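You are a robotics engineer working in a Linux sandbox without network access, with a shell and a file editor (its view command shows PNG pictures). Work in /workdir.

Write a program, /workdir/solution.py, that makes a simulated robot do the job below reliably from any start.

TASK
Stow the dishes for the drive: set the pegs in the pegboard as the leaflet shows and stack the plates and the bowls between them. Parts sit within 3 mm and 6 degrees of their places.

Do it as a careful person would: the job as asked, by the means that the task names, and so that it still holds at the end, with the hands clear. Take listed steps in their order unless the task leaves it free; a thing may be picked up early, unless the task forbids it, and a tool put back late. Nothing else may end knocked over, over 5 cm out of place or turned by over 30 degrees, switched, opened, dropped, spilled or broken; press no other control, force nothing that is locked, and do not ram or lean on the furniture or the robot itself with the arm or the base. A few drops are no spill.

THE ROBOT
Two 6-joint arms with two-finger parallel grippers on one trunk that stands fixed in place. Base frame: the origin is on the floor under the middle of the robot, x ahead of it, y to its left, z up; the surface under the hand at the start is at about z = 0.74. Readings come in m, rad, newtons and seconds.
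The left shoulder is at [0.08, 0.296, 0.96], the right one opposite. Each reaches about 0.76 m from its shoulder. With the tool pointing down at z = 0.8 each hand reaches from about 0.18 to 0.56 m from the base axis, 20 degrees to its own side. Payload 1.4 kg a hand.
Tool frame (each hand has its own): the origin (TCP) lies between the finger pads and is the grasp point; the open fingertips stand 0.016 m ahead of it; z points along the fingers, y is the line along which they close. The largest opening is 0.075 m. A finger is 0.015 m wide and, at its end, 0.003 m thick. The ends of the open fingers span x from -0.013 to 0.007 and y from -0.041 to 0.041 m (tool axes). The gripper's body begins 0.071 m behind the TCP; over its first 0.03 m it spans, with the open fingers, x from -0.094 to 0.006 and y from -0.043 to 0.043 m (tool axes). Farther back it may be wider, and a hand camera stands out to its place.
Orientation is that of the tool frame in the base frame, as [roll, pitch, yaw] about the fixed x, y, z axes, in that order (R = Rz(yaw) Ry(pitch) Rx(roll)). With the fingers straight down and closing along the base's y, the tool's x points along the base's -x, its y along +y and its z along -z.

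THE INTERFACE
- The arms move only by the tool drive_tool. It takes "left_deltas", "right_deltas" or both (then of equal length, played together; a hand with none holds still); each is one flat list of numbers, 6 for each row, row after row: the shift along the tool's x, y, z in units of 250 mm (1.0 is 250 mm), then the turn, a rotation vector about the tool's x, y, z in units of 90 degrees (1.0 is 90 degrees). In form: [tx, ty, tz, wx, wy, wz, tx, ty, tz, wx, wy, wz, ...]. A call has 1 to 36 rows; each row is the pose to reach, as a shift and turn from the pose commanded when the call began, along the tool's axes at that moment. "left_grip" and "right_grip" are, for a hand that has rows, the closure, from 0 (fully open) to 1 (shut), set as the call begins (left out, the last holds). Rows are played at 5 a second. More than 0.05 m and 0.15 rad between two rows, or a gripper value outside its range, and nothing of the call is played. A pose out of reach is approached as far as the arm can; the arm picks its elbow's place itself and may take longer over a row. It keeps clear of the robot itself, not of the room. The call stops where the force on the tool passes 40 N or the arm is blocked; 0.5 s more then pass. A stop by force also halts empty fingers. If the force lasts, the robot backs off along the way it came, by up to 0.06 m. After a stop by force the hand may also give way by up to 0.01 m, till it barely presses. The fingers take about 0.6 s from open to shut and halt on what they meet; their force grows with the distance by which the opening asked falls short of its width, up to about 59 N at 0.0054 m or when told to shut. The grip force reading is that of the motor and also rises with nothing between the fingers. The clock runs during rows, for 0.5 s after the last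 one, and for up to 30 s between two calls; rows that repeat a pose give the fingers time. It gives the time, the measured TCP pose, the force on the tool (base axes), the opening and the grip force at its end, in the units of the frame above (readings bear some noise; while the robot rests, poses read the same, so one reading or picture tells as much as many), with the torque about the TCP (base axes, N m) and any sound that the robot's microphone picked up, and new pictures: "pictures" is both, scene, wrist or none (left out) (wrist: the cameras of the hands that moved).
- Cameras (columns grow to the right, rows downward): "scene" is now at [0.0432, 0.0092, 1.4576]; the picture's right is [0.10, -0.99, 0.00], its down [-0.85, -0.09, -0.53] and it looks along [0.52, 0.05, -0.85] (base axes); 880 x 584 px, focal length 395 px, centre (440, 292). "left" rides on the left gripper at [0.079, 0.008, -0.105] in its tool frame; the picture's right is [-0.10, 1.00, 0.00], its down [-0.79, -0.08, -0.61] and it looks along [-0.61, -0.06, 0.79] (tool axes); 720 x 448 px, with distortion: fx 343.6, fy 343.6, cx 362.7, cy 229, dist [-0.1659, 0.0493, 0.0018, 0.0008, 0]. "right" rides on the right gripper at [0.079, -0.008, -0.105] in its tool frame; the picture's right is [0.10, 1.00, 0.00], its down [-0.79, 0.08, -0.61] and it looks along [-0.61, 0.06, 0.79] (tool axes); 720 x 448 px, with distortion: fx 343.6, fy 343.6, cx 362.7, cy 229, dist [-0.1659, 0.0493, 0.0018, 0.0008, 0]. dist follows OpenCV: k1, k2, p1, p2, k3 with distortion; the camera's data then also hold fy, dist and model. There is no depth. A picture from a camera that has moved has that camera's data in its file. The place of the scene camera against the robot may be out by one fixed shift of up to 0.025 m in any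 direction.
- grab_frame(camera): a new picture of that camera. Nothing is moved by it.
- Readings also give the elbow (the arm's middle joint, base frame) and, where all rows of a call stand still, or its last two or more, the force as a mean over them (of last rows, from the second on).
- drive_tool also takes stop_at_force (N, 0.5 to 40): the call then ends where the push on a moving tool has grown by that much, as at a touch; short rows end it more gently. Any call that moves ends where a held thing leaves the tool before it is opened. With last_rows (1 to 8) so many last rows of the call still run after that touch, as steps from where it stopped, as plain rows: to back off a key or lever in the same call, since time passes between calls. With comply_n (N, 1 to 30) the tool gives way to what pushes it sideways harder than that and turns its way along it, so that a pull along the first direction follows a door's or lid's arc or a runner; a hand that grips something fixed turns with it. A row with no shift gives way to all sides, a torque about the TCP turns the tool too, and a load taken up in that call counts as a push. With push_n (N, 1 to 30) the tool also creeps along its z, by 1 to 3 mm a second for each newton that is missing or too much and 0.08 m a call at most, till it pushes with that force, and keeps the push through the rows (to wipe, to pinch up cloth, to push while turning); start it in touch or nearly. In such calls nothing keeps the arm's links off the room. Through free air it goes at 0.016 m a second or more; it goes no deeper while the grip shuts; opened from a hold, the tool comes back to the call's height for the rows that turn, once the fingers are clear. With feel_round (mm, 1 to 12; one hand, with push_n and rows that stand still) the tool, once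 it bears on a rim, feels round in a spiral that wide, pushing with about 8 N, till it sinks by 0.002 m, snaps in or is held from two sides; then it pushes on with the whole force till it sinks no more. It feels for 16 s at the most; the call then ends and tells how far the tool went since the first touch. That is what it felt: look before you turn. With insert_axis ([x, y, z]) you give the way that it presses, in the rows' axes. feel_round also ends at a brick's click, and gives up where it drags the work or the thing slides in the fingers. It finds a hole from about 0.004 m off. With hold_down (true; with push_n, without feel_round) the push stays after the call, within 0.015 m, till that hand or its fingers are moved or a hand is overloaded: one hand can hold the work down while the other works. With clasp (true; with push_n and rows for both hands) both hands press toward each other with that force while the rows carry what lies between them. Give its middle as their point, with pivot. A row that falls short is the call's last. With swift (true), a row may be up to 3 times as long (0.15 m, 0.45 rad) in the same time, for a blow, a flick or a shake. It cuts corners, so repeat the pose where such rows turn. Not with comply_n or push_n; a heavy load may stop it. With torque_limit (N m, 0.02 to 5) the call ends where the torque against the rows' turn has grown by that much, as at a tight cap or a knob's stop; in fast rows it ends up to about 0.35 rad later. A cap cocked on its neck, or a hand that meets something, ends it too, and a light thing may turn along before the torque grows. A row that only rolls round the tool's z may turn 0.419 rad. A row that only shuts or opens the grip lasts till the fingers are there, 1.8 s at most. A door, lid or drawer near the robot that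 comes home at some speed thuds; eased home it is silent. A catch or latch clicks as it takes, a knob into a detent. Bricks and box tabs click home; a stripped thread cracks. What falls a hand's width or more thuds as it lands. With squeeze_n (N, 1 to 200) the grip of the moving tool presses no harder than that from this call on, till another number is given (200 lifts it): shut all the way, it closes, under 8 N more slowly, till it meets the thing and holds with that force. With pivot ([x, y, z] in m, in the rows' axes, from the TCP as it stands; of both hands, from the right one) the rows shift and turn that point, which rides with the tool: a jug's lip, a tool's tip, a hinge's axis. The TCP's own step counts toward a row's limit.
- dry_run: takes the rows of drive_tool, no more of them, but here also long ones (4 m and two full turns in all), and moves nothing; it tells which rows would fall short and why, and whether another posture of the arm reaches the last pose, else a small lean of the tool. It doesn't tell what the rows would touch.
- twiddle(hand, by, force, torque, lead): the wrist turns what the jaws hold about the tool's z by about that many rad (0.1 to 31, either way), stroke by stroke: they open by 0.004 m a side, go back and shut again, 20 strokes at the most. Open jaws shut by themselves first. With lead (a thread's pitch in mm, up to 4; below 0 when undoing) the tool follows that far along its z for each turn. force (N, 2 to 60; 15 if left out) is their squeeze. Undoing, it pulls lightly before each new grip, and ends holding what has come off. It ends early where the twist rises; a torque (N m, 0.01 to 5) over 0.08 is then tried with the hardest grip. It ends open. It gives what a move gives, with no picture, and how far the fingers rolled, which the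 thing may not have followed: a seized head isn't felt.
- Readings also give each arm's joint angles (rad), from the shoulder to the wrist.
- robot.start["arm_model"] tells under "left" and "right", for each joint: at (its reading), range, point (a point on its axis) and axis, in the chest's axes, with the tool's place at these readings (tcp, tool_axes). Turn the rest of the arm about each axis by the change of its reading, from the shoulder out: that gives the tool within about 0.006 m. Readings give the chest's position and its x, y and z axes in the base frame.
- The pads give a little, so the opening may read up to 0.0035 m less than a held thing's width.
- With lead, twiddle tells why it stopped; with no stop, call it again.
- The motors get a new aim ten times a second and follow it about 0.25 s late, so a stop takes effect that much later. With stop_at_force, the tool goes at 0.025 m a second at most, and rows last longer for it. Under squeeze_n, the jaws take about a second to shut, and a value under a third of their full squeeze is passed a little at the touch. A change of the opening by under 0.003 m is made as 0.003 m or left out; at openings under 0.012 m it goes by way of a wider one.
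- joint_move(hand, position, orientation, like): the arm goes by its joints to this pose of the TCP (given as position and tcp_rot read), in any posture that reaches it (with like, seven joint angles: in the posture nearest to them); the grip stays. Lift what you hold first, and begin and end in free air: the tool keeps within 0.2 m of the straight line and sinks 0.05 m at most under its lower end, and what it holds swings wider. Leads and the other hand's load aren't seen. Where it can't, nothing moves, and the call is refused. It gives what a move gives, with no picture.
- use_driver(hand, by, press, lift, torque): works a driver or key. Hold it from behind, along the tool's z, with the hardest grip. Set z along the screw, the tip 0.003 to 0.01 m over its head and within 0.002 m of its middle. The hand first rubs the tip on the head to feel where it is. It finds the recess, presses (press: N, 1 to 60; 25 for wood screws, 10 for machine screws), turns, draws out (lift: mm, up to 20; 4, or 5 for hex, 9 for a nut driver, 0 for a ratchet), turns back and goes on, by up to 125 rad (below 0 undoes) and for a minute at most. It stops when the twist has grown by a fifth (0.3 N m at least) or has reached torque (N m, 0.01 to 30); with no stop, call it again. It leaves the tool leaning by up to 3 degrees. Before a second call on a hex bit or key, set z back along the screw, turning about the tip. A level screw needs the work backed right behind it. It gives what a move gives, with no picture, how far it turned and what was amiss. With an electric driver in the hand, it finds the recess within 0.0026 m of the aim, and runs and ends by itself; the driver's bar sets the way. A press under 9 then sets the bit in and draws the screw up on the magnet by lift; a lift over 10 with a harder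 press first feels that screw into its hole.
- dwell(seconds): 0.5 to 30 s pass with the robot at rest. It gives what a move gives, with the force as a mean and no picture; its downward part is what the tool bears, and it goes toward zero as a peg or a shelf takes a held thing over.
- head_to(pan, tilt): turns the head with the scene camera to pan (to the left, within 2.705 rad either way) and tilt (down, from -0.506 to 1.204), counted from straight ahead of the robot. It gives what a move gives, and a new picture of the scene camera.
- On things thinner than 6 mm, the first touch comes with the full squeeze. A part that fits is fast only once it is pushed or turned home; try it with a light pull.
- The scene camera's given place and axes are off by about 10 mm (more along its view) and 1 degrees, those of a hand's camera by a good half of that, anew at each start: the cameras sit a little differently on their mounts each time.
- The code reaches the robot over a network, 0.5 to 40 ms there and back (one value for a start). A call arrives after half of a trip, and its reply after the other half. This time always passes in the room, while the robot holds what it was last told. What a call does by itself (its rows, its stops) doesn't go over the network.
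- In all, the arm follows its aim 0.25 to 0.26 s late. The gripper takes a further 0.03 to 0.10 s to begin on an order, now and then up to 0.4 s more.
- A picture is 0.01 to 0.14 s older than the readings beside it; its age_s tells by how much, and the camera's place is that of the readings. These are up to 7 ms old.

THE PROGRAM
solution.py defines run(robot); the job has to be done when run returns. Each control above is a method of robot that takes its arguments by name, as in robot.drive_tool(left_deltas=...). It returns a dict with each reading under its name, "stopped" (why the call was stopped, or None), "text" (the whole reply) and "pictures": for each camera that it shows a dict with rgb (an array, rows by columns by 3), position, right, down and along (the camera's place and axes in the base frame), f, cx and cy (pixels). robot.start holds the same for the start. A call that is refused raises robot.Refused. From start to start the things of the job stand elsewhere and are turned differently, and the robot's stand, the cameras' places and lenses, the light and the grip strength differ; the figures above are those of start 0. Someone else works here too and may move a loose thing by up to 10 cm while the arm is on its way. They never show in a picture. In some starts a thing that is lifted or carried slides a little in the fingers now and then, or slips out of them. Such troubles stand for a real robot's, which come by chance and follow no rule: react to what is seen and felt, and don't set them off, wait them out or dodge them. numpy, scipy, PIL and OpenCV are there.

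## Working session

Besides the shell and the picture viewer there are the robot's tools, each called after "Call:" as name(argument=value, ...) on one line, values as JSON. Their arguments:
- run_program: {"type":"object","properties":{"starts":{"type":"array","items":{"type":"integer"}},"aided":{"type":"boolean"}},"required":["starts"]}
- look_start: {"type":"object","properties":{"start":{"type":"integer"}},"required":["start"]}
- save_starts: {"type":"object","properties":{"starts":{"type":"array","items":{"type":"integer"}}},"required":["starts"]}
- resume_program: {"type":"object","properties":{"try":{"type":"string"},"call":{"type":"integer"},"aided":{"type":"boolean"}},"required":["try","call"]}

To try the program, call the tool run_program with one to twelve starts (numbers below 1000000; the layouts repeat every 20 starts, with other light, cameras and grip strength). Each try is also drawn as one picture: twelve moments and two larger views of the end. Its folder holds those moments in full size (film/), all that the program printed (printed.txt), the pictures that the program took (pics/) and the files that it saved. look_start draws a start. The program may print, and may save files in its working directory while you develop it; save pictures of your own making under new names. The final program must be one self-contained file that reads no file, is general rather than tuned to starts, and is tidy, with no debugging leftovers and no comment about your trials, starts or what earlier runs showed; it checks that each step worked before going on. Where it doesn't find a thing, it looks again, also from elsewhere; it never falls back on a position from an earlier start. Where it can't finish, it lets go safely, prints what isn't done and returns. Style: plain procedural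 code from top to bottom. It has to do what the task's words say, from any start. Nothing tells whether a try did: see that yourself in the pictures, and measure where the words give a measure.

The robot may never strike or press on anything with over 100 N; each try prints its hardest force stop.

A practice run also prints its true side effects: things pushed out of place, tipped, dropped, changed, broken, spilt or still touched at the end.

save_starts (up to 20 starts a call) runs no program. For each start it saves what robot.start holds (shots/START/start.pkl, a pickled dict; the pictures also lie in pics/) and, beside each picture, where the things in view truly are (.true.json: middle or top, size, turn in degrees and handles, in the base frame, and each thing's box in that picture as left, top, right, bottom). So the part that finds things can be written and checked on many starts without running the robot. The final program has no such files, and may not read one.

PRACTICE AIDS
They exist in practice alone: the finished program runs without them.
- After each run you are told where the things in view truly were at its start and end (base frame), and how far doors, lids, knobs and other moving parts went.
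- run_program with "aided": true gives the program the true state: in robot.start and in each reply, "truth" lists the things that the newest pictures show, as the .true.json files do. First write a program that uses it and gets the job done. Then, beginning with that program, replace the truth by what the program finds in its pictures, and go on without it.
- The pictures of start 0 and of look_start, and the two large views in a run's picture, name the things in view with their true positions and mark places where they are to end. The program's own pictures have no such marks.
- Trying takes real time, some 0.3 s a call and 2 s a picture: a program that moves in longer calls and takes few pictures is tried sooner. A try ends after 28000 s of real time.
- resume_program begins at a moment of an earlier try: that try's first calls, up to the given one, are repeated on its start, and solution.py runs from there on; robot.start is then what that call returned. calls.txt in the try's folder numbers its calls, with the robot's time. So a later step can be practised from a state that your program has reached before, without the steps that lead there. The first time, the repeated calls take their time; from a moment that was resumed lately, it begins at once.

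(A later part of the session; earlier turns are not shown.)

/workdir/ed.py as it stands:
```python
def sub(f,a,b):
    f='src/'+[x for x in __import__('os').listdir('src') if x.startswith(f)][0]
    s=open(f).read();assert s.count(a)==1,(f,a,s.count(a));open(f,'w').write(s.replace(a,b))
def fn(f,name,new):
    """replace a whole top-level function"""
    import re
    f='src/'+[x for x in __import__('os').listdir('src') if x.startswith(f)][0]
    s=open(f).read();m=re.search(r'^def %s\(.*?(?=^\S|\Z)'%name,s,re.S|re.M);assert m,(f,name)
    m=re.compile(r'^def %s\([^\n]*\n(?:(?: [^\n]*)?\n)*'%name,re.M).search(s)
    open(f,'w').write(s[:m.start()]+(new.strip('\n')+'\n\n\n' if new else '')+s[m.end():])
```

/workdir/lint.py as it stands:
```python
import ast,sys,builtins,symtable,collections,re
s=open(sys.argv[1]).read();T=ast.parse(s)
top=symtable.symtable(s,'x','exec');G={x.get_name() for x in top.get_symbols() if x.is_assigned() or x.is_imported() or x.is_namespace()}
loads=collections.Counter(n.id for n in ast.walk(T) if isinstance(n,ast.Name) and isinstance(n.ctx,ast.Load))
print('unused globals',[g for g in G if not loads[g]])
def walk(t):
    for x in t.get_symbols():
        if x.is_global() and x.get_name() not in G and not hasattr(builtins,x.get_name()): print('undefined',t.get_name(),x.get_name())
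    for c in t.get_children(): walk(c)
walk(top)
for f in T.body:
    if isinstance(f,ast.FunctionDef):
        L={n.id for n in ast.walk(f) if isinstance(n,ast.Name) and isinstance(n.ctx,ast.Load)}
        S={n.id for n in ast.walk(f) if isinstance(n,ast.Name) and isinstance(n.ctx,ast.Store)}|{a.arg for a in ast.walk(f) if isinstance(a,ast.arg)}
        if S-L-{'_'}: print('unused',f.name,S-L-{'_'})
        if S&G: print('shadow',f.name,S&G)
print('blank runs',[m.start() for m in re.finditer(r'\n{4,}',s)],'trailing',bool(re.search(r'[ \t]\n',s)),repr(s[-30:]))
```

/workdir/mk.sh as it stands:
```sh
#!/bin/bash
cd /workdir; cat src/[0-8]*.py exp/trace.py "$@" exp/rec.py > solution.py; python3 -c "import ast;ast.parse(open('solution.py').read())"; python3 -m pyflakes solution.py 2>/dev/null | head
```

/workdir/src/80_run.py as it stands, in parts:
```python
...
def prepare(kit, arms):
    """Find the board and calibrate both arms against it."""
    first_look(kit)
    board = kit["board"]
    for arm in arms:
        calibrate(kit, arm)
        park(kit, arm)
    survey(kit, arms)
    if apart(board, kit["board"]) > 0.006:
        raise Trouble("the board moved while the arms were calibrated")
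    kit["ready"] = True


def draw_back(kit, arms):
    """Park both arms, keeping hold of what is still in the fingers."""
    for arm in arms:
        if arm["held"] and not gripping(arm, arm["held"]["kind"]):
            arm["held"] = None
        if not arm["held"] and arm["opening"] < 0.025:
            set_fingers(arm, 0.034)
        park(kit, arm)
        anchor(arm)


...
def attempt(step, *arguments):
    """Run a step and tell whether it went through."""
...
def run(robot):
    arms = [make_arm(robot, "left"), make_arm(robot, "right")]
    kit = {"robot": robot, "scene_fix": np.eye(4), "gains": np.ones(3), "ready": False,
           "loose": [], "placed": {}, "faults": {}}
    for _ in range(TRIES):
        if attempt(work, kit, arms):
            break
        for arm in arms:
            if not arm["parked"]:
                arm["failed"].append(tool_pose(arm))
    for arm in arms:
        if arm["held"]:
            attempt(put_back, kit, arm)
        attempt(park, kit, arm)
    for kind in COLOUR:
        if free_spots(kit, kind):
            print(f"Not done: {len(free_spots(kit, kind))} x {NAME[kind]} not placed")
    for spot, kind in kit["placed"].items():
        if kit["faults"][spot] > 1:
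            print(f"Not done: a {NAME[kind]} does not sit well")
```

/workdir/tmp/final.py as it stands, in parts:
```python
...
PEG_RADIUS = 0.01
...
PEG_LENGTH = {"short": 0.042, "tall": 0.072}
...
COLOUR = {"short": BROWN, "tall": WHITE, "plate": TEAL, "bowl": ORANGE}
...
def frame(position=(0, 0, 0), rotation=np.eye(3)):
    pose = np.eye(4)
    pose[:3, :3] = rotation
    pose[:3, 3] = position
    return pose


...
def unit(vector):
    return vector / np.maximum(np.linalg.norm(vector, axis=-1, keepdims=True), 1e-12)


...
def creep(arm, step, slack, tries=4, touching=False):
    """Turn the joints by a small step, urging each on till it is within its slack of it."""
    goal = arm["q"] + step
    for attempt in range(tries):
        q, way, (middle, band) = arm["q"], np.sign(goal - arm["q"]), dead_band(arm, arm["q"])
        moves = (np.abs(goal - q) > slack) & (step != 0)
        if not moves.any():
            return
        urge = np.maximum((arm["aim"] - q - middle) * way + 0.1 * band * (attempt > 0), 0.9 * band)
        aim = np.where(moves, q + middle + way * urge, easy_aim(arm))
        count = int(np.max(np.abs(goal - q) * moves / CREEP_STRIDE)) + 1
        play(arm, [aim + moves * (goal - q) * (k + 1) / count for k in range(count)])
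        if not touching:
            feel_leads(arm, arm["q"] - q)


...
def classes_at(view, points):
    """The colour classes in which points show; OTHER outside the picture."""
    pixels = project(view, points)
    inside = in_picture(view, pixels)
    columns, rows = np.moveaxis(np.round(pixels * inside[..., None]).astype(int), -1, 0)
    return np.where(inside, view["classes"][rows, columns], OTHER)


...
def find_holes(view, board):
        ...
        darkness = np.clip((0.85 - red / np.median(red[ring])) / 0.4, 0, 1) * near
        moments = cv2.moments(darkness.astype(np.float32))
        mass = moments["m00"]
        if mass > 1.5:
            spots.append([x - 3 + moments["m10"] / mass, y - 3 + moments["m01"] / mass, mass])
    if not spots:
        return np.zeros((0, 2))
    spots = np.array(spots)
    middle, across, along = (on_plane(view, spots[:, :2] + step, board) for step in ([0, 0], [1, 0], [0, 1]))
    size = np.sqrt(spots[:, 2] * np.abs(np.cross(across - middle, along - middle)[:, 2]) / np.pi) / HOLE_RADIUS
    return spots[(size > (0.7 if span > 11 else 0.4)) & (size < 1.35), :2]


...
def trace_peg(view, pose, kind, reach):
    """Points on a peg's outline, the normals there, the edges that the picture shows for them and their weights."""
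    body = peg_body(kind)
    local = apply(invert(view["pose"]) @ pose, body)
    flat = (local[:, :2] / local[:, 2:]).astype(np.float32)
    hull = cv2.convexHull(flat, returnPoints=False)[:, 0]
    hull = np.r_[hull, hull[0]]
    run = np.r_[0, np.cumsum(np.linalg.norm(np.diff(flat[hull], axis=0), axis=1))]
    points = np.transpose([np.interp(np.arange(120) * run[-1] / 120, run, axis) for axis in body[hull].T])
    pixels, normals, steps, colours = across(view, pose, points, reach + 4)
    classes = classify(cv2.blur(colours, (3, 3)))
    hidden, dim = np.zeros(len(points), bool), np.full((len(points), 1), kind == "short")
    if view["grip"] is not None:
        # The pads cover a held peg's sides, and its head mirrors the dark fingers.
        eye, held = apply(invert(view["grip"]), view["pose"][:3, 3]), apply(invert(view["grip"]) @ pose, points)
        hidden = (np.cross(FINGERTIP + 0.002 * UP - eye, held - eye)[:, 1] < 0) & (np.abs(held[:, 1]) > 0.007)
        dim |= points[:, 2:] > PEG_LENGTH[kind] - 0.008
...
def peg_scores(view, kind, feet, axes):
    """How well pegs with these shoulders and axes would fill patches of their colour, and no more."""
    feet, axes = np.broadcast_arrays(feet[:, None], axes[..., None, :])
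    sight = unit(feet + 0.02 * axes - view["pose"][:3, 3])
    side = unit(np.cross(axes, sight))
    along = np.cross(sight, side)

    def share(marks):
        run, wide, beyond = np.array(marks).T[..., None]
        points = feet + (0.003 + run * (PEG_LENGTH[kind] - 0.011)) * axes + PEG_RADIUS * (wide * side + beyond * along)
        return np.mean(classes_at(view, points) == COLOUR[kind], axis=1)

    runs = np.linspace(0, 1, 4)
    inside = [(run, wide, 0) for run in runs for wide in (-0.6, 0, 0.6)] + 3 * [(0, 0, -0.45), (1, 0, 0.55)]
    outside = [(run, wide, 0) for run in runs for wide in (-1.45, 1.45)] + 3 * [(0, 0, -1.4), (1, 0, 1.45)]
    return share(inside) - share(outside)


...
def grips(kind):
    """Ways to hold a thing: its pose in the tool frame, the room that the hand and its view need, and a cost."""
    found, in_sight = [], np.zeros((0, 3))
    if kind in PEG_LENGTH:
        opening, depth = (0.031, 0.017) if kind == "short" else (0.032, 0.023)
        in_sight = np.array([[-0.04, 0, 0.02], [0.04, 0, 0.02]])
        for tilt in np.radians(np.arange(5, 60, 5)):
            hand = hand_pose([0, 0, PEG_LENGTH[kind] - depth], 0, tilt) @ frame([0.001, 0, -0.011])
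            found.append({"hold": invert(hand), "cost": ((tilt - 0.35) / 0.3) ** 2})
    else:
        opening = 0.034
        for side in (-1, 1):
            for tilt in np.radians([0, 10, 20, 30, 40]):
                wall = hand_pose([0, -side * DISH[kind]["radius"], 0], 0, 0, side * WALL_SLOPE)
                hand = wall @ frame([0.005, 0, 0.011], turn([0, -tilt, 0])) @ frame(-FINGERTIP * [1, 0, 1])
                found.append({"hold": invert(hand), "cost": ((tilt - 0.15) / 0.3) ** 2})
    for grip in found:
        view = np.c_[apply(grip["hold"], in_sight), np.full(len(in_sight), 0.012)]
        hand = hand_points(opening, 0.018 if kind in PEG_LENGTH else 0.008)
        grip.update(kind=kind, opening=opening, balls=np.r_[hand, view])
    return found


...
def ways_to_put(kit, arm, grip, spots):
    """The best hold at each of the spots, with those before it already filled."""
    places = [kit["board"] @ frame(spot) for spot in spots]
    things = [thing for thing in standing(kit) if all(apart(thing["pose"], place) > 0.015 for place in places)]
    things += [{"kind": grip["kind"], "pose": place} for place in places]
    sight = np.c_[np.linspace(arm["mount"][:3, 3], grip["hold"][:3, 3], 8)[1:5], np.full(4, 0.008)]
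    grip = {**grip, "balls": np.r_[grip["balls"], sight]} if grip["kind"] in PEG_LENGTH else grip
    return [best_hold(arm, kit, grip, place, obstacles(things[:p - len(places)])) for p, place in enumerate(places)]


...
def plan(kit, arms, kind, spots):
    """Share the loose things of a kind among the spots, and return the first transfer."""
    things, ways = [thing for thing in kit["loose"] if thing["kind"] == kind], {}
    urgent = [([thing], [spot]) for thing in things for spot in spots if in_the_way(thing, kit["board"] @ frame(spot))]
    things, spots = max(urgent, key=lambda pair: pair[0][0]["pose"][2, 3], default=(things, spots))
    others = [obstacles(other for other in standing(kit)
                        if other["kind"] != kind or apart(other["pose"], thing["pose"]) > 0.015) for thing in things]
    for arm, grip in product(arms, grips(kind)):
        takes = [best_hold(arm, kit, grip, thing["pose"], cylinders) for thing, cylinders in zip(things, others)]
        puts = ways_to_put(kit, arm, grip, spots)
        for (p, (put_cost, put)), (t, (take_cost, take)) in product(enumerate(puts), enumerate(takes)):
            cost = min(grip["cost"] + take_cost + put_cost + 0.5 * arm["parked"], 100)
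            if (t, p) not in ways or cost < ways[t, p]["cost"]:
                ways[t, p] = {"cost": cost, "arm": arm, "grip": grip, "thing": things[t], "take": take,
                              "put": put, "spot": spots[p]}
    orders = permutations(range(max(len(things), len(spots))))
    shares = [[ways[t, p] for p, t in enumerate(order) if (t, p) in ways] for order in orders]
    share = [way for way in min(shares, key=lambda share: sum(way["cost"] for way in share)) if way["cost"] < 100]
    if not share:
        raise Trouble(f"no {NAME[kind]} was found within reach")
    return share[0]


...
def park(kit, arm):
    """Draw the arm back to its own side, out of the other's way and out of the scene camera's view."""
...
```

```bash
cd /workdir && cat > tmp/e1.py <<'E'
from ed import *
import re,glob
sub('15','for attempt in range(tries):','for again in range(tries):')
sub('15','(attempt > 0)','(again > 0)')
sub('25','middle, across, along = (','middle, right, below = (')
sub('25','np.cross(across - middle, along - middle)','np.cross(right - middle, below - middle)')
sub('30','''    run = np.r_[0, np.cumsum(''','''    way = np.r_[0, np.cumsum(''')
sub('30','np.arange(120) * run[-1] / 120, run, axis)','np.arange(120) * way[-1] / 120, way, axis)')
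sub('30','''    sight = unit(feet + 0.02 * axes - view["pose"][:3, 3])
    side = unit(np.cross(axes, sight))
    along = np.cross(sight, side)

    def share(marks):
        run, wide, beyond = np.array(marks).T[..., None]
        points = feet + (0.003 + run * (PEG_LENGTH[kind] - 0.011)) * axes + PEG_RADIUS * (wide * side + beyond * along)
        return np.mean(classes_at(view, points) == COLOUR[kind], axis=1)

    runs = np.linspace(0, 1, 4)
    inside = [(run, wide, 0) for run in runs for wide in (-0.6, 0, 0.6)] + 3 * [(0, 0, -0.45), (1, 0, 0.55)]
    outside = [(run, wide, 0) for run in runs for wide in (-1.45, 1.45)] + 3 * [(0, 0, -1.4), (1, 0, 1.45)]
''','''    ray = unit(feet + 0.02 * axes - view["pose"][:3, 3])
    side = unit(np.cross(axes, ray))
    along = np.cross(ray, side)

    def share(marks):
        high, wide, beyond = np.array(marks).T[..., None]
        points = feet + (0.003 + high * (PEG_LENGTH[kind] - 0.011)) * axes + PEG_RADIUS * (wide * side + beyond * along)
        return np.mean(classes_at(view, points) == COLOUR[kind], axis=1)

    heights = np.linspace(0, 1, 4)
    inside = [*product(heights, (-0.6, 0, 0.6), [0])] + 3 * [(0, 0, -0.45), (1, 0, 0.55)]
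    outside = [*product(heights, (-1.45, 1.45), [0])] + 3 * [(0, 0, -1.4), (1, 0, 1.45)]
''')
sub('40','    sight = np.c_[','    view = np.c_[')
sub('40','np.r_[grip["balls"], sight]','np.r_[grip["balls"], view]')
sub('40','(t, (take_cost, take))','(t, (take_cost, source))')
sub('40','"take": take,','"take": source,')
for f in glob.glob('src/*.py'):
    s=open(f).read();open(f,'w').write(s.replace('park(kit, ','park(').replace('attempt(park, kit, arm)','attempt(park, arm)'))
sub('80','def draw_back(kit, arms):','def draw_back(arms):')
sub('80','    draw_back(kit, arms)','    draw_back(arms)')
s=open('src/80_run.py').read();open('src/80_run.py','w').write(s.rstrip('\n')+'\n')
E
PYTHONPATH=.:$PYTHONPATH python3 tmp/e1.py; cat src/[0-8]*.py > tmp/final.py; python3 lint.py tmp/final.py; awk 'length>120' tmp/final.py; grep -n "park(" tmp/final.py; sed -n 1,75p tmp/final.py; ./mk.sh; cat resm.py | head -40
```

```text
unused globals ['run']
blank runs [] trailing False 'ME[kind]} does not sit well")\n'
995:def park(arm):
1364:    park(arms[arm is arms[0]])
1448:    park(arm)
1460:        park(arm)
1474:        park(arm)
"""Stow the dishes: set the pegs as the leaflet shows, then stack the plates and bowls between them.

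The grid of holes in the pegboard is the yardstick for everything. Each arm calibrates its joints and
its camera against it, and every grasp and placing is guided and checked by the hand's camera.
"""
from itertools import permutations, product

import cv2
import numpy as np
from scipy.optimize import least_squares

# The kit (m). The board's frame lies in the middle of its top, x away from the red stripe, y to the left.
# A peg's frame lies in its shoulder and a dish's in the middle of its white rim, both with z upward.
TABLE_Z = 0.74
BOARD_Z = 0.754
HOLDER_Z = 0.756
PITCH = 0.04
HOLE_RADIUS = 0.004
ROWS, COLUMNS = 4, 8
STRIPE_EDGES = (-0.086, -0.08)
BOARD_HALF = np.array([0.09, 0.165])
DRAG_RADIUS = 0.15
SMALL_SHIFT = 0.044
PEG_RADIUS = 0.01
PIN_LENGTH = 0.011
PEG_LENGTH = {"short": 0.042, "tall": 0.072}
DISH = {
    "plate": {"radius": 0.0714, "height": 0.0298, "nesting": 0.0092, "weight": 1.0, "count": 2, "pegs": "short"},
    "bowl": {"radius": 0.0501, "height": 0.0478, "nesting": 0.01, "weight": 0.5, "count": 3, "pegs": "tall"},
}
WALL_SLOPE = 0.44
ON_SIDE = np.pi / 2 - WALL_SLOPE
TOLERANCE = (0.003, np.radians(6))
TRIES = 12

# The leaflet: places as (row from the stripe, column from the right end).
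PEG_NODES = {"short": [(3, 7), (3, 4), (0, 7), (0, 4)], "tall": [(3, 2), (2, 0), (1, 3), (0, 1)]}
STACK_NODE = {"plate": (1.5, 5.5), "bowl": (1.5, 1.5)}

# The arms.
JOINTS = [0, 1, 3, 4, 5, 6]
CREEPING = [1, 3, 4]
FRICTION = np.array([0.004, 0.0, 0.011, 0.011, 0.012, 0.013])
LOAD_FRICTION = np.array([0.0, 0.063, 0.02, 0.077, 0.2, 0.0])
DROOP = np.array([0.0, -0.01, -0.013, -0.03, -0.1, 0.0])
CREEP_STRIDE = np.array([0.008, 0.008, 0.008, 0.02, 0.02, 0.02])
STIFFNESS = np.array([80.0, 80.0, 80.0, 10.0, 10.0, 10.0])
HAND_CENTRE = np.array([-0.04, 0.0, -0.12])
HAND_CAMERA = np.array([0.087, 0.0, -0.117])
# An arm's calibrated errors are one vector with these parts.
JOINT_ERRORS, CAMERA_ERRORS, SAG_ERRORS, STAND_ERRORS = slice(0, 6), slice(6, 12), slice(12, 15), slice(15, 18)
ERROR_SPREAD = np.r_[0.03, 0.015, 0.015, 0.035, 0.03, 0.035, 0.005, 0.005, 0.005, 0.008, 0.008, 0.008,
                     0.01, 0.015, 0.03, 0.02, 0.02, 0.003]
LOOKING_POSTURES = [(0.95, 0, 0.15, 0), (0.91, 0.8, 0.1, -0.2), (0.89, 0.1, 0.5, 0), (0.9, -0.8, 0.1, 0.2),
                    (0.89, -0.2, -0.05, -0.25)]
# The arm's foot and the plate that it stands on, as cylinders (x, y, radius, top) from the arm's base.
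TRUNK = np.array([[0.0, 0.0, 0.05, 0.007], [-10.0, 0.0, 10.09, -0.116]])
EASY_REACH, UTMOST_REACH = 0.655, 0.69
FULL_OPENING = 0.075
FINGERTIP = np.array([0.0052, 0.002, 0.016])

UP = np.array([0.0, 0.0, 1.0])
OTHER, DARK, WHITE, TABLE, WOOD, BROWN, ORANGE, TEAL = range(8)
COLOUR = {"short": BROWN, "tall": WHITE, "plate": TEAL, "bowl": ORANGE}
NAME = {"short": "short peg", "tall": "tall peg", "plate": "plate", "bowl": "bowl"}
WOOD_RGB = np.array([170.0, 136.0, 89.0])


class Trouble(Exception):
    """A step did not work out."""


# ---------------------------------------------------------------- geometry

def turn(vector):
# usage: resm.py RUN:tag:N[:body] ... -> exp/resume.py choosing the state by the clock
import sys,base64,pickle
S=[]
for a in sys.argv[1:]:
    run,tag,n,*body=a.split(':',3)
    log,notes=pickle.load(open(f'runs/{run}/log.pkl','rb'));d=[x for x in notes if x[1]==tag][int(n)]
    t=[r['time_s'] for _,_,r in log[:d[0]+1] if 'time_s' in r][-1]
    S.append((t,d[2],body[0] if body else 'go_on(kit, arms)'));print(run,'call',d[0],log[d[0]][0],t)
open('exp/resume.py','w').write('''
STATES = __import__("pickle").loads(__import__("base64").b64decode(%r))
def go_on(kit, arms):
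    for _ in range(5):
        if attempt(work, kit, arms): break
        for arm in arms:
            if not arm["parked"]: arm["failed"].append(tool_pose(arm))
    for arm in arms:
        if arm["held"]: attempt(put_back, kit, arm)
        attempt(park, kit, arm)
    kit['robot'].grab_frame(camera='scene')
def main(robot):
    _, STATE, body = min(STATES, key=lambda s: abs(s[0] - robot.start['time_s']))
    kit, arms = STATE['kit'], STATE['arms']; kit['robot'] = robot
    for arm in arms: arm['robot'] = robot; read_arm(arm, robot.start) if arm['name'] + '_position' in robot.start else None
    for arm in arms:
        if arm['held']: arm['held'].update(balls=[g for g in grips(arm['held']['kind']) if np.allclose(g['hold'], arm['held']['grip']['hold'])][0]['balls']); arm['held']['grip']['balls'] = arm['held']['balls']
    KIT.update(kit=kit, arms=arms)
    exec(body, globals(), dict(kit=kit, arms=arms, robot=robot))
'''%(base64.b64encode(pickle.dumps(S))))
```

```bash
cd /workdir && sed -i 's/attempt(park, kit, arm)/attempt(park, arm)/' resm.py && python3 - <<'E'
s=open('src/00_head.py').read()
a=s.index('# The kit (m).');b=s.index('UP = np.array')
new='''# The kit (m, rad, N). The board's frame lies in the middle of its top, x away from the red stripe, y to the left.
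# A peg's frame lies in its shoulder and a dish's in the middle of its white rim, both with z upward.
TABLE_Z = 0.74
BOARD_Z = 0.754
HOLDER_Z = 0.756
PITCH = 0.04
HOLE_RADIUS = 0.004
ROWS, COLUMNS = 4, 8
STRIPE_EDGES = (-0.086, -0.08)
BOARD_HALF = np.array([0.09, 0.165])
DRAG_RADIUS = 0.15
PEG_RADIUS = 0.01
PIN_LENGTH = 0.011
PEG_LENGTH = {"short": 0.042, "tall": 0.072}
DISH = {
    "plate": {"radius": 0.0714, "height": 0.0298, "nesting": 0.0092, "weight": 1.0, "count": 2, "pegs": "short"},
    "bowl": {"radius": 0.0501, "height": 0.0478, "nesting": 0.01, "weight": 0.5, "count": 3, "pegs": "tall"},
}
WALL_SLOPE = 0.44
ON_SIDE = np.pi / 2 - WALL_SLOPE

# The job. The leaflet's places are given as (row from the stripe, column from the right end).
PEG_NODES = {"short": [(3, 7), (3, 4), (0, 7), (0, 4)], "tall": [(3, 2), (2, 0), (1, 3), (0, 1)]}
STACK_NODE = {"plate": (1.5, 5.5), "bowl": (1.5, 1.5)}
TOLERANCE = (0.003, np.radians(6))
SMALL_SHIFT = 0.044
TRIES = 12

# The six joints among the seven readings, and the three that make small corrections.
JOINTS = [0, 1, 3, 4, 5, 6]
CREEPING = [1, 3, 4]
# How far each joint trails its aim (rad): by friction, by friction that grows with the load, and by the load itself.
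FRICTION = np.array([0.004, 0.0, 0.011, 0.011, 0.012, 0.013])
LOAD_FRICTION = np.array([0.0, 0.063, 0.02, 0.077, 0.2, 0.0])
DROOP = np.array([0.0, -0.01, -0.013, -0.03, -0.1, 0.0])
STIFFNESS = np.array([80.0, 80.0, 80.0, 10.0, 10.0, 10.0])
CREEP_STRIDE = np.array([0.008, 0.008, 0.008, 0.02, 0.02, 0.02])
EASY_REACH, UTMOST_REACH = 0.655, 0.69

# The hand, in the tool frame.
HAND_CENTRE = np.array([-0.04, 0.0, -0.12])
HAND_CAMERA = np.array([0.087, 0.0, -0.117])
FINGERTIP = np.array([0.0052, 0.002, 0.016])
FULL_OPENING = 0.075
# The arm's foot and the plate that it stands on, as cylinders (x, y, radius, top) from the arm's base.
TRUNK = np.array([[0.0, 0.0, 0.05, 0.007], [-10.0, 0.0, 10.09, -0.116]])

# An arm's errors are one vector with these parts, found from postures given as (height, yaw, tilt, roll).
JOINT_ERRORS, CAMERA_ERRORS, SAG_ERRORS, STAND_ERRORS = slice(0, 6), slice(6, 12), slice(12, 15), slice(15, 18)
ERROR_SPREAD = np.array([0.03, 0.015, 0.015, 0.035, 0.03, 0.035, 0.005, 0.005, 0.005, 0.008, 0.008, 0.008,
                         0.01, 0.015, 0.03, 0.02, 0.02, 0.003])
LOOKING_POSTURES = [(0.95, 0, 0.15, 0), (0.91, 0.8, 0.1, -0.2), (0.89, 0.1, 0.5, 0), (0.9, -0.8, 0.1, 0.2),
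                    (0.89, -0.2, -0.05, -0.25)]

'''
open('src/00_head.py','w').write(s[:a]+new+s[b:])
E
cat src/[0-8]*.py > tmp/final.py; python3 lint.py tmp/final.py; awk 'length>120' tmp/final.py; ./mk.sh; python3 surveytest2.py 032_start12 2>&1 | tail -5
```

```text
unused globals ['run']
blank runs [] trailing False 'ME[kind]} does not sit well")\n'
```

Call:
run_program(starts=[270,125,126,128,129,131,133,134,135,136,137,138], aided=true)

```text
start 270: the program ran to its end; ended at 723 s after 567 calls; force stops 0; side effects: none; picture: runs/033_start270/film.png
truly, at the start (base frame, m): dish pegboard middle [0.676, 0.056, 0.747], turned -84.0 degrees; short peg middle [0.495, 0.224, 0.771], turned -99.0 degrees; short peg middle [0.483, 0.145, 0.771], turned -99.0 degrees; short peg middle [0.477, 0.105, 0.771], turned -99.0 degrees; short peg middle [0.458, -0.013, 0.771], turned -99.0 degrees; tall peg middle [0.489, 0.184, 0.786], turned -99.0 degrees; tall peg middle [0.471, 0.066, 0.786], turned -99.0 degrees; tall peg middle [0.464, 0.026, 0.786], turned -99.0 degrees; tall peg middle [0.452, -0.053, 0.786], turned -99.0 degrees; camping plate middle [0.521, 0.377, 0.755], turned -80.0 degrees; camping plate middle [0.727, 0.382, 0.755], turned -95.0 degrees; camping bowl middle [0.471, -0.194, 0.764], turned -81.0 degrees; camping bowl middle [0.648, -0.323, 0.764], turned -93.0 degrees; camping bowl middle [0.692, -0.193, 0.764], turned -86.0 degrees; peg holder middle [0.474, 0.086, 0.748], turned -99.0 degrees
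truly, at the end (base frame, m): dish pegboard middle [0.632, 0.05, 0.747], turned -97.0 degrees; short peg middle [0.708, 0.182, 0.769], turned -89.0 degrees; short peg middle [0.694, 0.062, 0.769], turned -138.0 degrees; short peg middle [0.575, 0.076, 0.769], turned -70.0 degrees; short peg middle [0.588, 0.195, 0.769], turned -97.0 degrees; tall peg middle [0.684, -0.017, 0.784], turned -116.0 degrees; tall peg middle [0.61, 0.032, 0.784], turned -97.0 degrees; tall peg middle [0.636, -0.092, 0.784], turned -115.0 degrees; tall peg middle [0.561, -0.043, 0.784], turned -107.0 degrees; camping plate middle [0.641, 0.129, 0.769], turned -123.0 degrees; camping plate middle [0.641, 0.129, 0.778], turned -149.0 degrees; camping bowl middle [0.622, -0.029, 0.778], turned -88.0 degrees; camping bowl middle [0.623, -0.03, 0.788], turned -58.0 degrees; camping bowl middle [0.623, -0.03, 0.798], turned -79.0 degrees; door side cookie middle [0.54, -0.515, 0.801], turned -90.0 degrees
END t=723 real=1232

start 125: the program ran to its end; ended at 605 s after 463 calls; force stops 0; side effects: none; picture: runs/033_start125/film.png
truly, at the start (base frame, m): dish pegboard middle [0.624, 0.167, 0.747], turned -97.0 degrees; short peg middle [0.47, 0.295, 0.771], turned -99.0 degrees; short peg middle [0.458, 0.216, 0.771], turned -99.0 degrees; short peg middle [0.452, 0.176, 0.771], turned -99.0 degrees; short peg middle [0.433, 0.058, 0.771], turned -99.0 degrees; tall peg middle [0.464, 0.255, 0.786], turned -99.0 degrees; tall peg middle [0.445, 0.137, 0.786], turned -99.0 degrees; tall peg middle [0.439, 0.097, 0.786], turned -99.0 degrees; tall peg middle [0.427, 0.018, 0.786], turned -99.0 degrees; camping plate middle [0.479, 0.48, 0.755], turned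 -92.0 degrees; camping plate middle [0.685, 0.474, 0.755], turned -62.0 degrees; camping bowl middle [0.442, -0.077, 0.764], turned -91.0 degrees; camping bowl middle [0.583, -0.226, 0.764], turned -59.0 degrees; camping bowl middle [0.598, -0.08, 0.764], turned -91.0 degrees; door side cookie middle [0.49, -0.415, 0.801], turned -90.0 degrees; peg holder middle [0.449, 0.157, 0.748], turned -99.0 degrees
truly, at the end (base frame, m): dish pegboard middle [0.624, 0.167, 0.747], turned -97.0 degrees; short peg middle [0.567, 0.194, 0.769], turned -106.0 degrees; short peg middle [0.687, 0.181, 0.769], turned -105.0 degrees; short peg middle [0.7, 0.299, 0.769], turned -78.0 degrees; short peg middle [0.581, 0.313, 0.769], turned -87.0 degrees; tall peg middle [0.677, 0.101, 0.784], turned -106.0 degrees; tall peg middle [0.602, 0.15, 0.784], turned -87.0 degrees; tall peg middle [0.553, 0.075, 0.784], turned -96.0 degrees; tall peg middle [0.628, 0.026, 0.784], turned -88.0 degrees; camping plate middle [0.634, 0.247, 0.769], turned -107.0 degrees; camping plate middle [0.635, 0.247, 0.778], turned -87.0 degrees; camping bowl middle [0.616, 0.087, 0.778], turned -26.0 degrees; camping bowl middle [0.614, 0.088, 0.798], turned -24.0 degrees; camping bowl middle [0.616, 0.088, 0.788], turned -43.0 degrees; door side cookie middle [0.49, -0.415, 0.801], turned -90.0 degrees; peg holder middle [0.447, 0.157, 0.748], turned -99.0 degrees
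END t=605 real=1036

start 126: the program ran to its end; ended at 585 s after 443 calls; force stops 0; side effects: none; picture: runs/033_start126/film.png
truly, at the start (base frame, m): dish pegboard middle [0.582, 0.03, 0.747], turned -94.0 degrees; short peg middle [0.42, 0.175, 0.771], turned -90.0 degrees; short peg middle [0.42, 0.095, 0.771], turned -90.0 degrees; short peg middle [0.42, 0.055, 0.771], turned -90.0 degrees; short peg middle [0.421, -0.065, 0.771], turned -90.0 degrees; tall peg middle [0.42, 0.135, 0.786], turned -90.0 degrees; tall peg middle [0.42, 0.015, 0.786], turned -90.0 degrees; tall peg middle [0.421, -0.025, 0.786], turned -90.0 degrees; tall peg middle [0.421, -0.105, 0.786], turned -90.0 degrees; camping plate middle [0.433, 0.342, 0.755], turned -86.0 degrees; camping plate middle [0.63, 0.306, 0.755], turned -84.0 degrees; camping bowl middle [0.384, -0.275, 0.764], turned -83.0 degrees; camping bowl middle [0.595, -0.354, 0.764], turned -101.0 degrees; camping bowl middle [0.555, -0.226, 0.764], turned -83.0 degrees; peg holder middle [0.42, 0.035, 0.748], turned -90.0 degrees
truly, at the end (base frame, m): dish pegboard middle [0.582, 0.03, 0.747], turned -94.0 degrees; short peg middle [0.643, 0.046, 0.769], turned -94.0 degrees; short peg middle [0.531, 0.174, 0.769], turned -49.0 degrees; short peg middle [0.651, 0.166, 0.769], turned -86.0 degrees; short peg middle [0.523, 0.054, 0.769], turned -112.0 degrees; tall peg middle [0.593, -0.111, 0.784], turned -121.0 degrees; tall peg middle [0.515, -0.066, 0.784], turned -103.0 degrees; tall peg middle [0.638, -0.034, 0.784], turned -103.0 degrees; tall peg middle [0.561, 0.011, 0.784], turned -85.0 degrees; camping plate middle [0.588, 0.11, 0.769], turned -117.0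 degrees; camping plate middle [0.588, 0.109, 0.778], turned -107.0 degrees; camping bowl middle [0.577, -0.05, 0.788], turned -58.0 degrees; camping bowl middle [0.576, -0.05, 0.798], turned -59.0 degrees; camping bowl middle [0.578, -0.05, 0.778], turned -49.0 degrees; door side cookie middle [0.44, -0.565, 0.801], turned -90.0 degrees; window side cookie middle [0.515, -0.565, 0.801], turned 90.0 degrees
END t=585 real=1002

start 128: the program ran to its end; ended at 631 s after 471 calls; force stops 0; side effects: none; picture: runs/033_start128/film.png
truly, at the start (base frame, m): dish pegboard middle [0.59, -0.025, 0.747], turned -92.0 degrees; short peg middle [0.377, 0.127, 0.771], turned -88.0 degrees; short peg middle [0.381, 0.047, 0.771], turned -88.0 degrees; short peg middle [0.382, 0.007, 0.771], turned -88.0 degrees; short peg middle [0.388, -0.113, 0.771], turned -88.0 degrees; tall peg middle [0.379, 0.087, 0.786], turned -88.0 degrees; tall peg middle [0.384, -0.033, 0.786], turned -88.0 degrees; tall peg middle [0.386, -0.073, 0.786], turned -88.0 degrees; tall peg middle [0.389, -0.152, 0.786], turned -88.0 degrees; camping plate middle [0.389, 0.247, 0.755], turned -93.0 degrees; camping plate middle [0.59, 0.313, 0.755], turned 158.0 degrees; camping bowl middle [0.382, -0.305, 0.764], turned -92.0 degrees; camping bowl middle [0.529, -0.41, 0.764], turned -71.0 degrees; camping bowl middle [0.577, -0.276, 0.764], turned -79.0 degrees; peg holder middle [0.383, -0.013, 0.748], turned -88.0 degrees
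truly, at the end (base frame, m): dish pegboard middle [0.59, -0.025, 0.747], turned -92.0 degrees; short peg middle [0.655, 0.112, 0.769], turned -82.0 degrees; short peg middle [0.53, -0.003, 0.769], turned -99.0 degrees; short peg middle [0.535, 0.117, 0.769], turned -63.0 degrees; short peg middle [0.65, -0.008, 0.769], turned -73.0 degrees; tall peg middle [0.605, -0.166, 0.784], turned -120.0 degrees; tall peg middle [0.569, -0.045, 0.784], turned -99.0 degrees; tall peg middle [0.648, -0.087, 0.784], turned -107.0 degrees; tall peg middle [0.526, -0.123, 0.784], turned -90.0 degrees; camping plate middle [0.592, 0.055, 0.769], turned -113.0 degrees; camping plate middle [0.593, 0.055, 0.778], turned 118.0 degrees; camping bowl middle [0.586, -0.105, 0.798], turned -78.0 degrees; camping bowl middle [0.587, -0.106, 0.788], turned -27.0 degrees; camping bowl middle [0.587, -0.106, 0.778], turned -74.0 degrees; door side cookie middle [0.44, -0.615, 0.801], turned -90.0 degrees; window side cookie middle [0.515, -0.615, 0.801], turned 90.0 degrees
END t=631 real=1088

start 129: the program ran to its end; ended at 568 s after 427 calls; force stops 0; side effects: none; picture: runs/033_start129/film.png
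truly, at the start (base frame, m): dish pegboard middle [0.518, -0.025, 0.747], turned -91.0 degrees; short peg middle [0.327, 0.125, 0.771], turned -85.0 degrees; short peg middle [0.334, 0.045, 0.771], turned -85.0 degrees; short peg middle [0.337, 0.005, 0.771], turned -85.0 degrees; short peg middle [0.347, -0.114, 0.771], turned -85.0 degrees; tall peg middle [0.33, 0.085, 0.786], turned -85.0 degrees; tall peg middle [0.34, -0.035, 0.786], turned -85.0 degrees; tall peg middle [0.343, -0.075, 0.786], turned -85.0 degrees; tall peg middle [0.35, -0.154, 0.786], turned -85.0 degrees; camping plate middle [0.351, 0.278, 0.755], turned -91.0 degrees; camping plate middle [0.552, 0.272, 0.755], turned -113.0 degrees; camping bowl middle [0.404, -0.267, 0.764], turned -80.0 degrees; camping bowl middle [0.44, -0.422, 0.764], turned -120.0 degrees; camping bowl middle [0.543, -0.267, 0.764], turned -90.0 degrees; peg holder middle [0.339, -0.015, 0.748], turned -85.0 degrees
truly, at the end (base frame, m): dish pegboard middle [0.518, -0.025, 0.747], turned -91.0 degrees; short peg middle [0.582, 0.114, 0.769], turned -60.0 degrees; short peg middle [0.461, 0.116, 0.769], turned -69.0 degrees; short peg middle [0.579, -0.006, 0.769], turned -69.0 degrees; short peg middle [0.459, -0.004, 0.769], turned -42.0 degrees; tall peg middle [0.498, -0.045, 0.784], turned -114.0 degrees; tall peg middle [0.456, -0.124, 0.784], turned -104.0 degrees; tall peg middle [0.577, -0.086, 0.784], turned -95.0 degrees; tall peg middle [0.536, -0.166, 0.784], turned -96.0 degrees; camping plate middle [0.52, 0.055, 0.778], turned -167.0 degrees; camping plate middle [0.52, 0.055, 0.769], turned -142.0 degrees; camping bowl middle [0.516, -0.105, 0.798], turned -62.0 degrees; camping bowl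 middle [0.516, -0.106, 0.778], turned -87.0 degrees; camping bowl middle [0.517, -0.106, 0.788], turned -73.0 degrees; door side cookie middle [0.39, -0.615, 0.801], turned -90.0 degrees; window side cookie middle [0.465, -0.615, 0.801], turned 90.0 degrees
END t=568 real=954

start 131: the program ran to its end; ended at 580 s after 439 calls; force stops 0; side effects: none; picture: runs/033_start131/film.png
truly, at the start (base frame, m): dish pegboard middle [0.532, 0.033, 0.747], turned -86.0 degrees; short peg middle [0.361, 0.139, 0.771], turned -95.0 degrees; short peg middle [0.355, 0.059, 0.771], turned -95.0 degrees; short peg middle [0.351, 0.02, 0.771], turned -95.0 degrees; short peg middle [0.342, -0.1, 0.771], turned -95.0 degrees; tall peg middle [0.358, 0.099, 0.786], turned -95.0 degrees; tall peg middle [0.348, -0.02, 0.786], turned -95.0 degrees; tall peg middle [0.345, -0.06, 0.786], turned -95.0 degrees; tall peg middle [0.338, -0.14, 0.786], turned -95.0 degrees; camping plate middle [0.379, 0.326, 0.755], turned -85.0 degrees; camping plate middle [0.584, 0.306, 0.755], turned -81.0 degrees; camping bowl middle [0.326, -0.26, 0.764], turned -80.0 degrees; camping bowl middle [0.48, -0.385, 0.764], turned -85.0 degrees; camping bowl middle [0.581, -0.229, 0.764], turned -77.0 degrees; peg holder middle [0.35, 0.0, 0.748], turned -95.0 degrees
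truly, at the end (base frame, m): dish pegboard middle [0.532, 0.033, 0.747], turned -86.0 degrees; short peg middle [0.59, 0.058, 0.769], turned -81.0 degrees; short peg middle [0.462, 0.168, 0.769], turned -54.0 degrees; short peg middle [0.581, 0.177, 0.769], turned -54.0 degrees; short peg middle [0.47, 0.049, 0.769], turned -127.0 degrees; tall peg middle [0.513, 0.011, 0.784], turned -117.0 degrees; tall peg middle [0.562, -0.105, 0.784], turned -113.0 degrees; tall peg middle [0.596, -0.023, 0.784], turned -99.0 degrees; tall peg middle [0.479, -0.071, 0.784], turned -91.0 degrees; camping plate middle [0.527, 0.113, 0.769], turned -117.0 degrees; camping plate middle [0.527, 0.113, 0.778], turned -113.0 degrees; camping bowl middle [0.538, -0.047, 0.798], turned -92.0 degrees; camping bowl middle [0.538, -0.046, 0.778], turned -44.0 degrees; camping bowl middle [0.538, -0.047, 0.788], turned -54.0 degrees; door side cookie middle [0.39, -0.565, 0.801], turned -90.0 degrees; window side cookie middle [0.465, -0.565, 0.801], turned 90.0 degrees
END t=580 real=985

start 133: the program ran to its end; ended at 661 s after 504 calls; force stops 0; side effects: none; picture: runs/033_start133/film.png
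truly, at the start (base frame, m): dish pegboard middle [0.468, 0.076, 0.747], turned -91.0 degrees; short peg middle [0.333, 0.193, 0.771], turned -90.0 degrees; short peg middle [0.333, 0.113, 0.771], turned -90.0 degrees; short peg middle [0.333, 0.073, 0.771], turned -90.0 degrees; short peg middle [0.333, -0.047, 0.771], turned -90.0 degrees; tall peg middle [0.333, 0.153, 0.786], turned -90.0 degrees; tall peg middle [0.333, 0.033, 0.786], turned -90.0 degrees; tall peg middle [0.333, -0.007, 0.786], turned -90.0 degrees; tall peg middle [0.333, -0.087, 0.786], turned -90.0 degrees; camping plate middle [0.318, 0.371, 0.755], turned -98.0 degrees; camping plate middle [0.506, 0.366, 0.755], turned -98.0 degrees; camping bowl middle [0.338, -0.183, 0.764], turned -83.0 degrees; camping bowl middle [0.39, -0.332, 0.764], turned 34.0 degrees; camping bowl middle [0.556, -0.208, 0.764], turned -75.0 degrees; peg holder middle [0.333, 0.053, 0.748], turned -90.0 degrees; end wall cookie middle [0.49, -0.467, 0.793], turned -90.0 degrees
truly, at the end (base frame, m): dish pegboard middle [0.468, 0.076, 0.747], turned -91.0 degrees; short peg middle [0.531, 0.215, 0.769], turned -55.0 degrees; short peg middle [0.409, 0.097, 0.769], turned -73.0 degrees; short peg middle [0.529, 0.095, 0.769], turned -73.0 degrees; short peg middle [0.411, 0.217, 0.769], turned -55.0 degrees; tall peg middle [0.448, 0.056, 0.784], turned -108.0 degrees; tall peg middle [0.527, 0.015, 0.784], turned -73.0 degrees; tall peg middle [0.406, -0.023, 0.784], turned -100.0 degrees; tall peg middle [0.485, -0.064, 0.784], turned -100.0 degrees; camping plate middle [0.47, 0.156, 0.778], turned 172.0 degrees; camping plate middle [0.471, 0.157, 0.769], turned -144.0 degrees; camping bowl middle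 [0.467, -0.004, 0.778], turned -73.0 degrees; camping bowl middle [0.467, -0.005, 0.788], turned 69.0 degrees; camping bowl middle [0.466, -0.004, 0.798], turned -48.0 degrees; door side cookie middle [0.34, -0.515, 0.801], turned -90.0 degrees; window side cookie middle [0.415, -0.515, 0.801], turned 90.0 degrees
Trouble: the plate is not where it was
END t=660 real=1138

start 134: the program ran to its end; ended at 575 s after 451 calls; force stops 0; side effects: none; picture: runs/033_start134/film.png
truly, at the start (base frame, m): dish pegboard middle [0.568, 0.118, 0.747], turned -91.0 degrees; short peg middle [0.358, 0.25, 0.771], turned -83.0 degrees; short peg middle [0.368, 0.171, 0.771], turned -83.0 degrees; short peg middle [0.373, 0.131, 0.771], turned -83.0 degrees; short peg middle [0.387, 0.012, 0.771], turned -83.0 degrees; tall peg middle [0.363, 0.21, 0.786], turned -83.0 degrees; tall peg middle [0.377, 0.091, 0.786], turned -83.0 degrees; tall peg middle [0.382, 0.051, 0.786], turned -83.0 degrees; tall peg middle [0.392, -0.028, 0.786], turned -83.0 degrees; camping plate middle [0.422, 0.456, 0.755], turned -105.0 degrees; camping plate middle [0.6, 0.395, 0.755], turned -90.0 degrees; camping bowl middle [0.393, -0.126, 0.764], turned -84.0 degrees; camping bowl middle [0.46, -0.272, 0.764], turned 144.0 degrees; camping bowl middle [0.648, -0.14, 0.764], turned -118.0 degrees; door side cookie middle [0.44, -0.465, 0.801], turned -90.0 degrees; peg holder middle [0.375, 0.111, 0.748], turned -83.0 degrees
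truly, at the end (base frame, m): dish pegboard middle [0.568, 0.118, 0.747], turned -91.0 degrees; short peg middle [0.629, 0.136, 0.769], turned -68.0 degrees; short peg middle [0.509, 0.139, 0.769], turned -59.0 degrees; short peg middle [0.632, 0.256, 0.769], turned -41.0 degrees; short peg middle [0.512, 0.259, 0.769], turned -85.0 degrees; tall peg middle [0.548, 0.099, 0.784], turned -77.0 degrees; tall peg middle [0.627, 0.056, 0.784], turned -67.0 degrees; tall peg middle [0.505, 0.02, 0.784], turned -77.0 degrees; tall peg middle [0.584, -0.023, 0.784], turned -68.0 degrees; camping plate middle [0.571, 0.198, 0.778], turned -163.0 degrees; camping plate middle [0.571, 0.197, 0.769], turned -111.0 degrees; camping bowl middle [0.566, 0.038, 0.778], turned -85.0 degrees; camping bowl middle [0.566, 0.038, 0.798], turned 176.0 degrees; camping bowl middle [0.567, 0.037, 0.788], turned -103.0 degrees; door side cookie middle [0.44, -0.465, 0.801], turned -90.0 degrees; window side cookie middle [0.515, -0.465, 0.801], turned 90.0 degrees
END t=575 real=980

start 135: the program ran to its end; ended at 635 s after 490 calls; force stops 0; side effects: none; picture: runs/033_start135/film.png
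truly, at the start (base frame, m): dish pegboard middle [0.475, 0.01, 0.747], turned -88.0 degrees; short peg middle [0.33, 0.139, 0.771], turned -93.0 degrees; short peg middle [0.325, 0.059, 0.771], turned -93.0 degrees; short peg middle [0.323, 0.02, 0.771], turned -93.0 degrees; short peg middle [0.317, -0.1, 0.771], turned -93.0 degrees; tall peg middle [0.327, 0.099, 0.786], turned -93.0 degrees; tall peg middle [0.321, -0.02, 0.786], turned -93.0 degrees; tall peg middle [0.319, -0.06, 0.786], turned -93.0 degrees; tall peg middle [0.314, -0.14, 0.786], turned -93.0 degrees; camping plate middle [0.371, 0.332, 0.755], turned -76.0 degrees; camping plate middle [0.597, 0.275, 0.755], turned -89.0 degrees; camping bowl middle [0.42, -0.251, 0.764], turned -93.0 degrees; camping bowl middle [0.369, -0.387, 0.764], turned 111.0 degrees; camping bowl middle [0.545, -0.235, 0.764], turned -90.0 degrees; peg holder middle [0.322, 0.0, 0.748], turned -93.0 degrees
truly, at the end (base frame, m): dish pegboard middle [0.475, 0.01, 0.747], turned -88.0 degrees; short peg middle [0.534, 0.031, 0.769], turned -74.0 degrees; short peg middle [0.531, 0.152, 0.769], turned -55.0 degrees; short peg middle [0.411, 0.148, 0.769], turned -65.0 degrees; short peg middle [0.414, 0.028, 0.769], turned -84.0 degrees; tall peg middle [0.456, -0.011, 0.784], turned -109.0 degrees; tall peg middle [0.499, -0.13, 0.784], turned -118.0 degrees; tall peg middle [0.537, -0.049, 0.784], turned -109.0 degrees; tall peg middle [0.418, -0.092, 0.784], turned -100.0 degrees; camping plate middle [0.473, 0.09, 0.778], turned -138.0 degrees; camping plate middle [0.473, 0.09, 0.769], turned -123.0 degrees; camping bowl middle [0.477, -0.071, 0.788], turned -73.0 degrees; camping bowl middle [0.477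, -0.07, 0.778], turned 160.0 degrees; camping bowl middle [0.478, -0.07, 0.798], turned -79.0 degrees; door side cookie middle [0.39, -0.565, 0.801], turned -90.0 degrees; window side cookie middle [0.465, -0.565, 0.801], turned 90.0 degrees
END t=635 real=1080

start 136: the program ran to its end; ended at 584 s after 451 calls; force stops 0; side effects: none; picture: runs/033_start136/film.png
truly, at the start (base frame, m): dish pegboard middle [0.534, -0.043, 0.747], turned -86.0 degrees; short peg middle [0.386, 0.083, 0.771], turned -93.0 degrees; short peg middle [0.382, 0.003, 0.771], turned -93.0 degrees; short peg middle [0.381, -0.037, 0.771], turned -93.0 degrees; short peg middle [0.375, -0.156, 0.771], turned -93.0 degrees; tall peg middle [0.384, 0.043, 0.786], turned -93.0 degrees; tall peg middle [0.379, -0.077, 0.786], turned -93.0 degrees; tall peg middle [0.377, -0.116, 0.786], turned -93.0 degrees; tall peg middle [0.373, -0.196, 0.786], turned -93.0 degrees; camping plate middle [0.402, 0.269, 0.755], turned -86.0 degrees; camping plate middle [0.599, 0.227, 0.755], turned 85.0 degrees; camping bowl middle [0.41, -0.289, 0.764], turned -91.0 degrees; camping bowl middle [0.504, -0.429, 0.764], turned 38.0 degrees; camping bowl middle [0.602, -0.286, 0.764], turned -92.0 degrees; peg holder middle [0.38, -0.057, 0.748], turned -93.0 degrees
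truly, at the end (base frame, m): dish pegboard middle [0.535, -0.043, 0.747], turned -86.0 degrees; short peg middle [0.593, -0.019, 0.769], turned -89.0 degrees; short peg middle [0.465, 0.092, 0.769], turned -71.0 degrees; short peg middle [0.584, 0.101, 0.769], turned -62.0 degrees; short peg middle [0.473, -0.027, 0.769], turned -52.0 degrees; tall peg middle [0.482, -0.147, 0.784], turned -115.0 degrees; tall peg middle [0.564, -0.181, 0.784], turned -116.0 degrees; tall peg middle [0.599, -0.099, 0.784], turned -107.0 degrees; tall peg middle [0.516, -0.065, 0.784], turned -79.0 degrees; camping plate middle [0.53, 0.036, 0.769], turned -102.0 degrees; camping plate middle [0.529, 0.037, 0.778], turned 61.0 degrees; camping bowl middle [0.54, -0.122, 0.798], turned -78.0 degrees; camping bowl middle [0.541, -0.123, 0.788], turned 70.0 degrees; camping bowl middle [0.54, -0.123, 0.778], turned -80.0 degrees; door side cookie middle [0.44, -0.615, 0.801], turned -90.0 degrees; window side cookie middle [0.515, -0.615, 0.801], turned 90.0 degrees
END t=584 real=1040

start 137: the program ran to its end; ended at 572 s after 439 calls; force stops 0; side effects: none; picture: runs/033_start137/film.png
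truly, at the start (base frame, m): dish pegboard middle [0.52, 0.116, 0.747], turned -99.0 degrees; short peg middle [0.31, 0.235, 0.771], turned -81.0 degrees; short peg middle [0.322, 0.156, 0.771], turned -81.0 degrees; short peg middle [0.328, 0.116, 0.771], turned -81.0 degrees; short peg middle [0.346, -0.002, 0.771], turned -81.0 degrees; tall peg middle [0.316, 0.195, 0.786], turned -81.0 degrees; tall peg middle [0.334, 0.077, 0.786], turned -81.0 degrees; tall peg middle [0.34, 0.037, 0.786], turned -81.0 degrees; tall peg middle [0.352, -0.042, 0.786], turned -81.0 degrees; camping plate middle [0.35, 0.415, 0.755], turned -93.0 degrees; camping plate middle [0.552, 0.433, 0.755], turned -92.0 degrees; camping bowl middle [0.378, -0.139, 0.764], turned -87.0 degrees; camping bowl middle [0.547, -0.282, 0.764], turned -169.0 degrees; camping bowl middle [0.572, -0.134, 0.764], turned -82.0 degrees; peg holder middle [0.331, 0.097, 0.748], turned -81.0 degrees; door side cookie middle [0.39, -0.465, 0.801], turned -90.0 degrees
truly, at the end (base frame, m): dish pegboard middle [0.52, 0.116, 0.747], turned -99.0 degrees; short peg middle [0.482, 0.264, 0.769], turned -144.0 degrees; short peg middle [0.464, 0.146, 0.769], turned -62.0 degrees; short peg middle [0.583, 0.127, 0.769], turned -62.0 degrees; short peg middle [0.601, 0.246, 0.769], turned -44.0 degrees; tall peg middle [0.498, 0.1, 0.784], turned -71.0 degrees; tall peg middle [0.519, -0.025, 0.784], turned -80.0 degrees; tall peg middle [0.446, 0.027, 0.784], turned -71.0 degrees; tall peg middle [0.57, 0.048, 0.784], turned -62.0 degrees; camping plate middle [0.533, 0.195, 0.769], turned -166.0 degrees; camping plate middle [0.532, 0.196, 0.778], turned -154.0 degrees; camping bowl middle [0.508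, 0.037, 0.778], turned -40.0 degrees; camping bowl middle [0.508, 0.038, 0.798], turned -141.0 degrees; camping bowl middle [0.507, 0.037, 0.788], turned -64.0 degrees; door side cookie middle [0.39, -0.465, 0.801], turned -90.0 degrees; window side cookie middle [0.465, -0.465, 0.801], turned 90.0 degrees
END t=572 real=1001

start 138: the program ran to its end; ended at 601 s after 465 calls; force stops 0; side effects: none; picture: runs/033_start138/film.png
truly, at the start (base frame, m): dish pegboard middle [0.456, 0.173, 0.747], turned -80.0 degrees; short peg middle [0.246, 0.32, 0.771], turned -86.0 degrees; short peg middle [0.252, 0.24, 0.771], turned -86.0 degrees; short peg middle [0.254, 0.2, 0.771], turned -86.0 degrees; short peg middle [0.263, 0.08, 0.771], turned -86.0 degrees; tall peg middle [0.249, 0.28, 0.786], turned -86.0 degrees; tall peg middle [0.257, 0.16, 0.786], turned -86.0 degrees; tall peg middle [0.26, 0.12, 0.786], turned -86.0 degrees; tall peg middle [0.265, 0.04, 0.786], turned -86.0 degrees; camping plate middle [0.318, 0.495, 0.755], turned -94.0 degrees; camping plate middle [0.503, 0.493, 0.755], turned -93.0 degrees; camping bowl middle [0.291, -0.075, 0.764], turned -86.0 degrees; camping bowl middle [0.326, -0.229, 0.764], turned 43.0 degrees; camping bowl middle [0.497, -0.088, 0.764], turned -87.0 degrees; peg holder middle [0.256, 0.18, 0.748], turned -86.0 degrees; door side cookie middle [0.34, -0.415, 0.801], turned -90.0 degrees
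truly, at the end (base frame, m): dish pegboard middle [0.456, 0.173, 0.747], turned -80.0 degrees; short peg middle [0.49, 0.322, 0.769], turned -138.0 degrees; short peg middle [0.393, 0.183, 0.769], turned -61.0 degrees; short peg middle [0.511, 0.204, 0.769], turned -145.0 degrees; short peg middle [0.372, 0.3, 0.769], turned -64.0 degrees; tall peg middle [0.525, 0.125, 0.784], turned -40.0 degrees; tall peg middle [0.439, 0.15, 0.784], turned -75.0 degrees; tall peg middle [0.415, 0.064, 0.784], turned -66.0 degrees; tall peg middle [0.5, 0.039, 0.784], turned -58.0 degrees; camping plate middle [0.442, 0.252, 0.769], turned -153.0 degrees; camping plate middle [0.442, 0.252, 0.778], turned -137.0 degrees; camping bowl middle [0.469, 0.096, 0.778], turned -66.0 degrees; camping bowl middle [0.47, 0.096, 0.798], turned 61.0 degrees; camping bowl middle [0.469, 0.096, 0.788], turned -86.0 degrees; door side cookie middle [0.34, -0.415, 0.801], turned -90.0 degrees; window side cookie middle [0.415, -0.415, 0.801], turned 90.0 degrees
END t=601 real=1086
```

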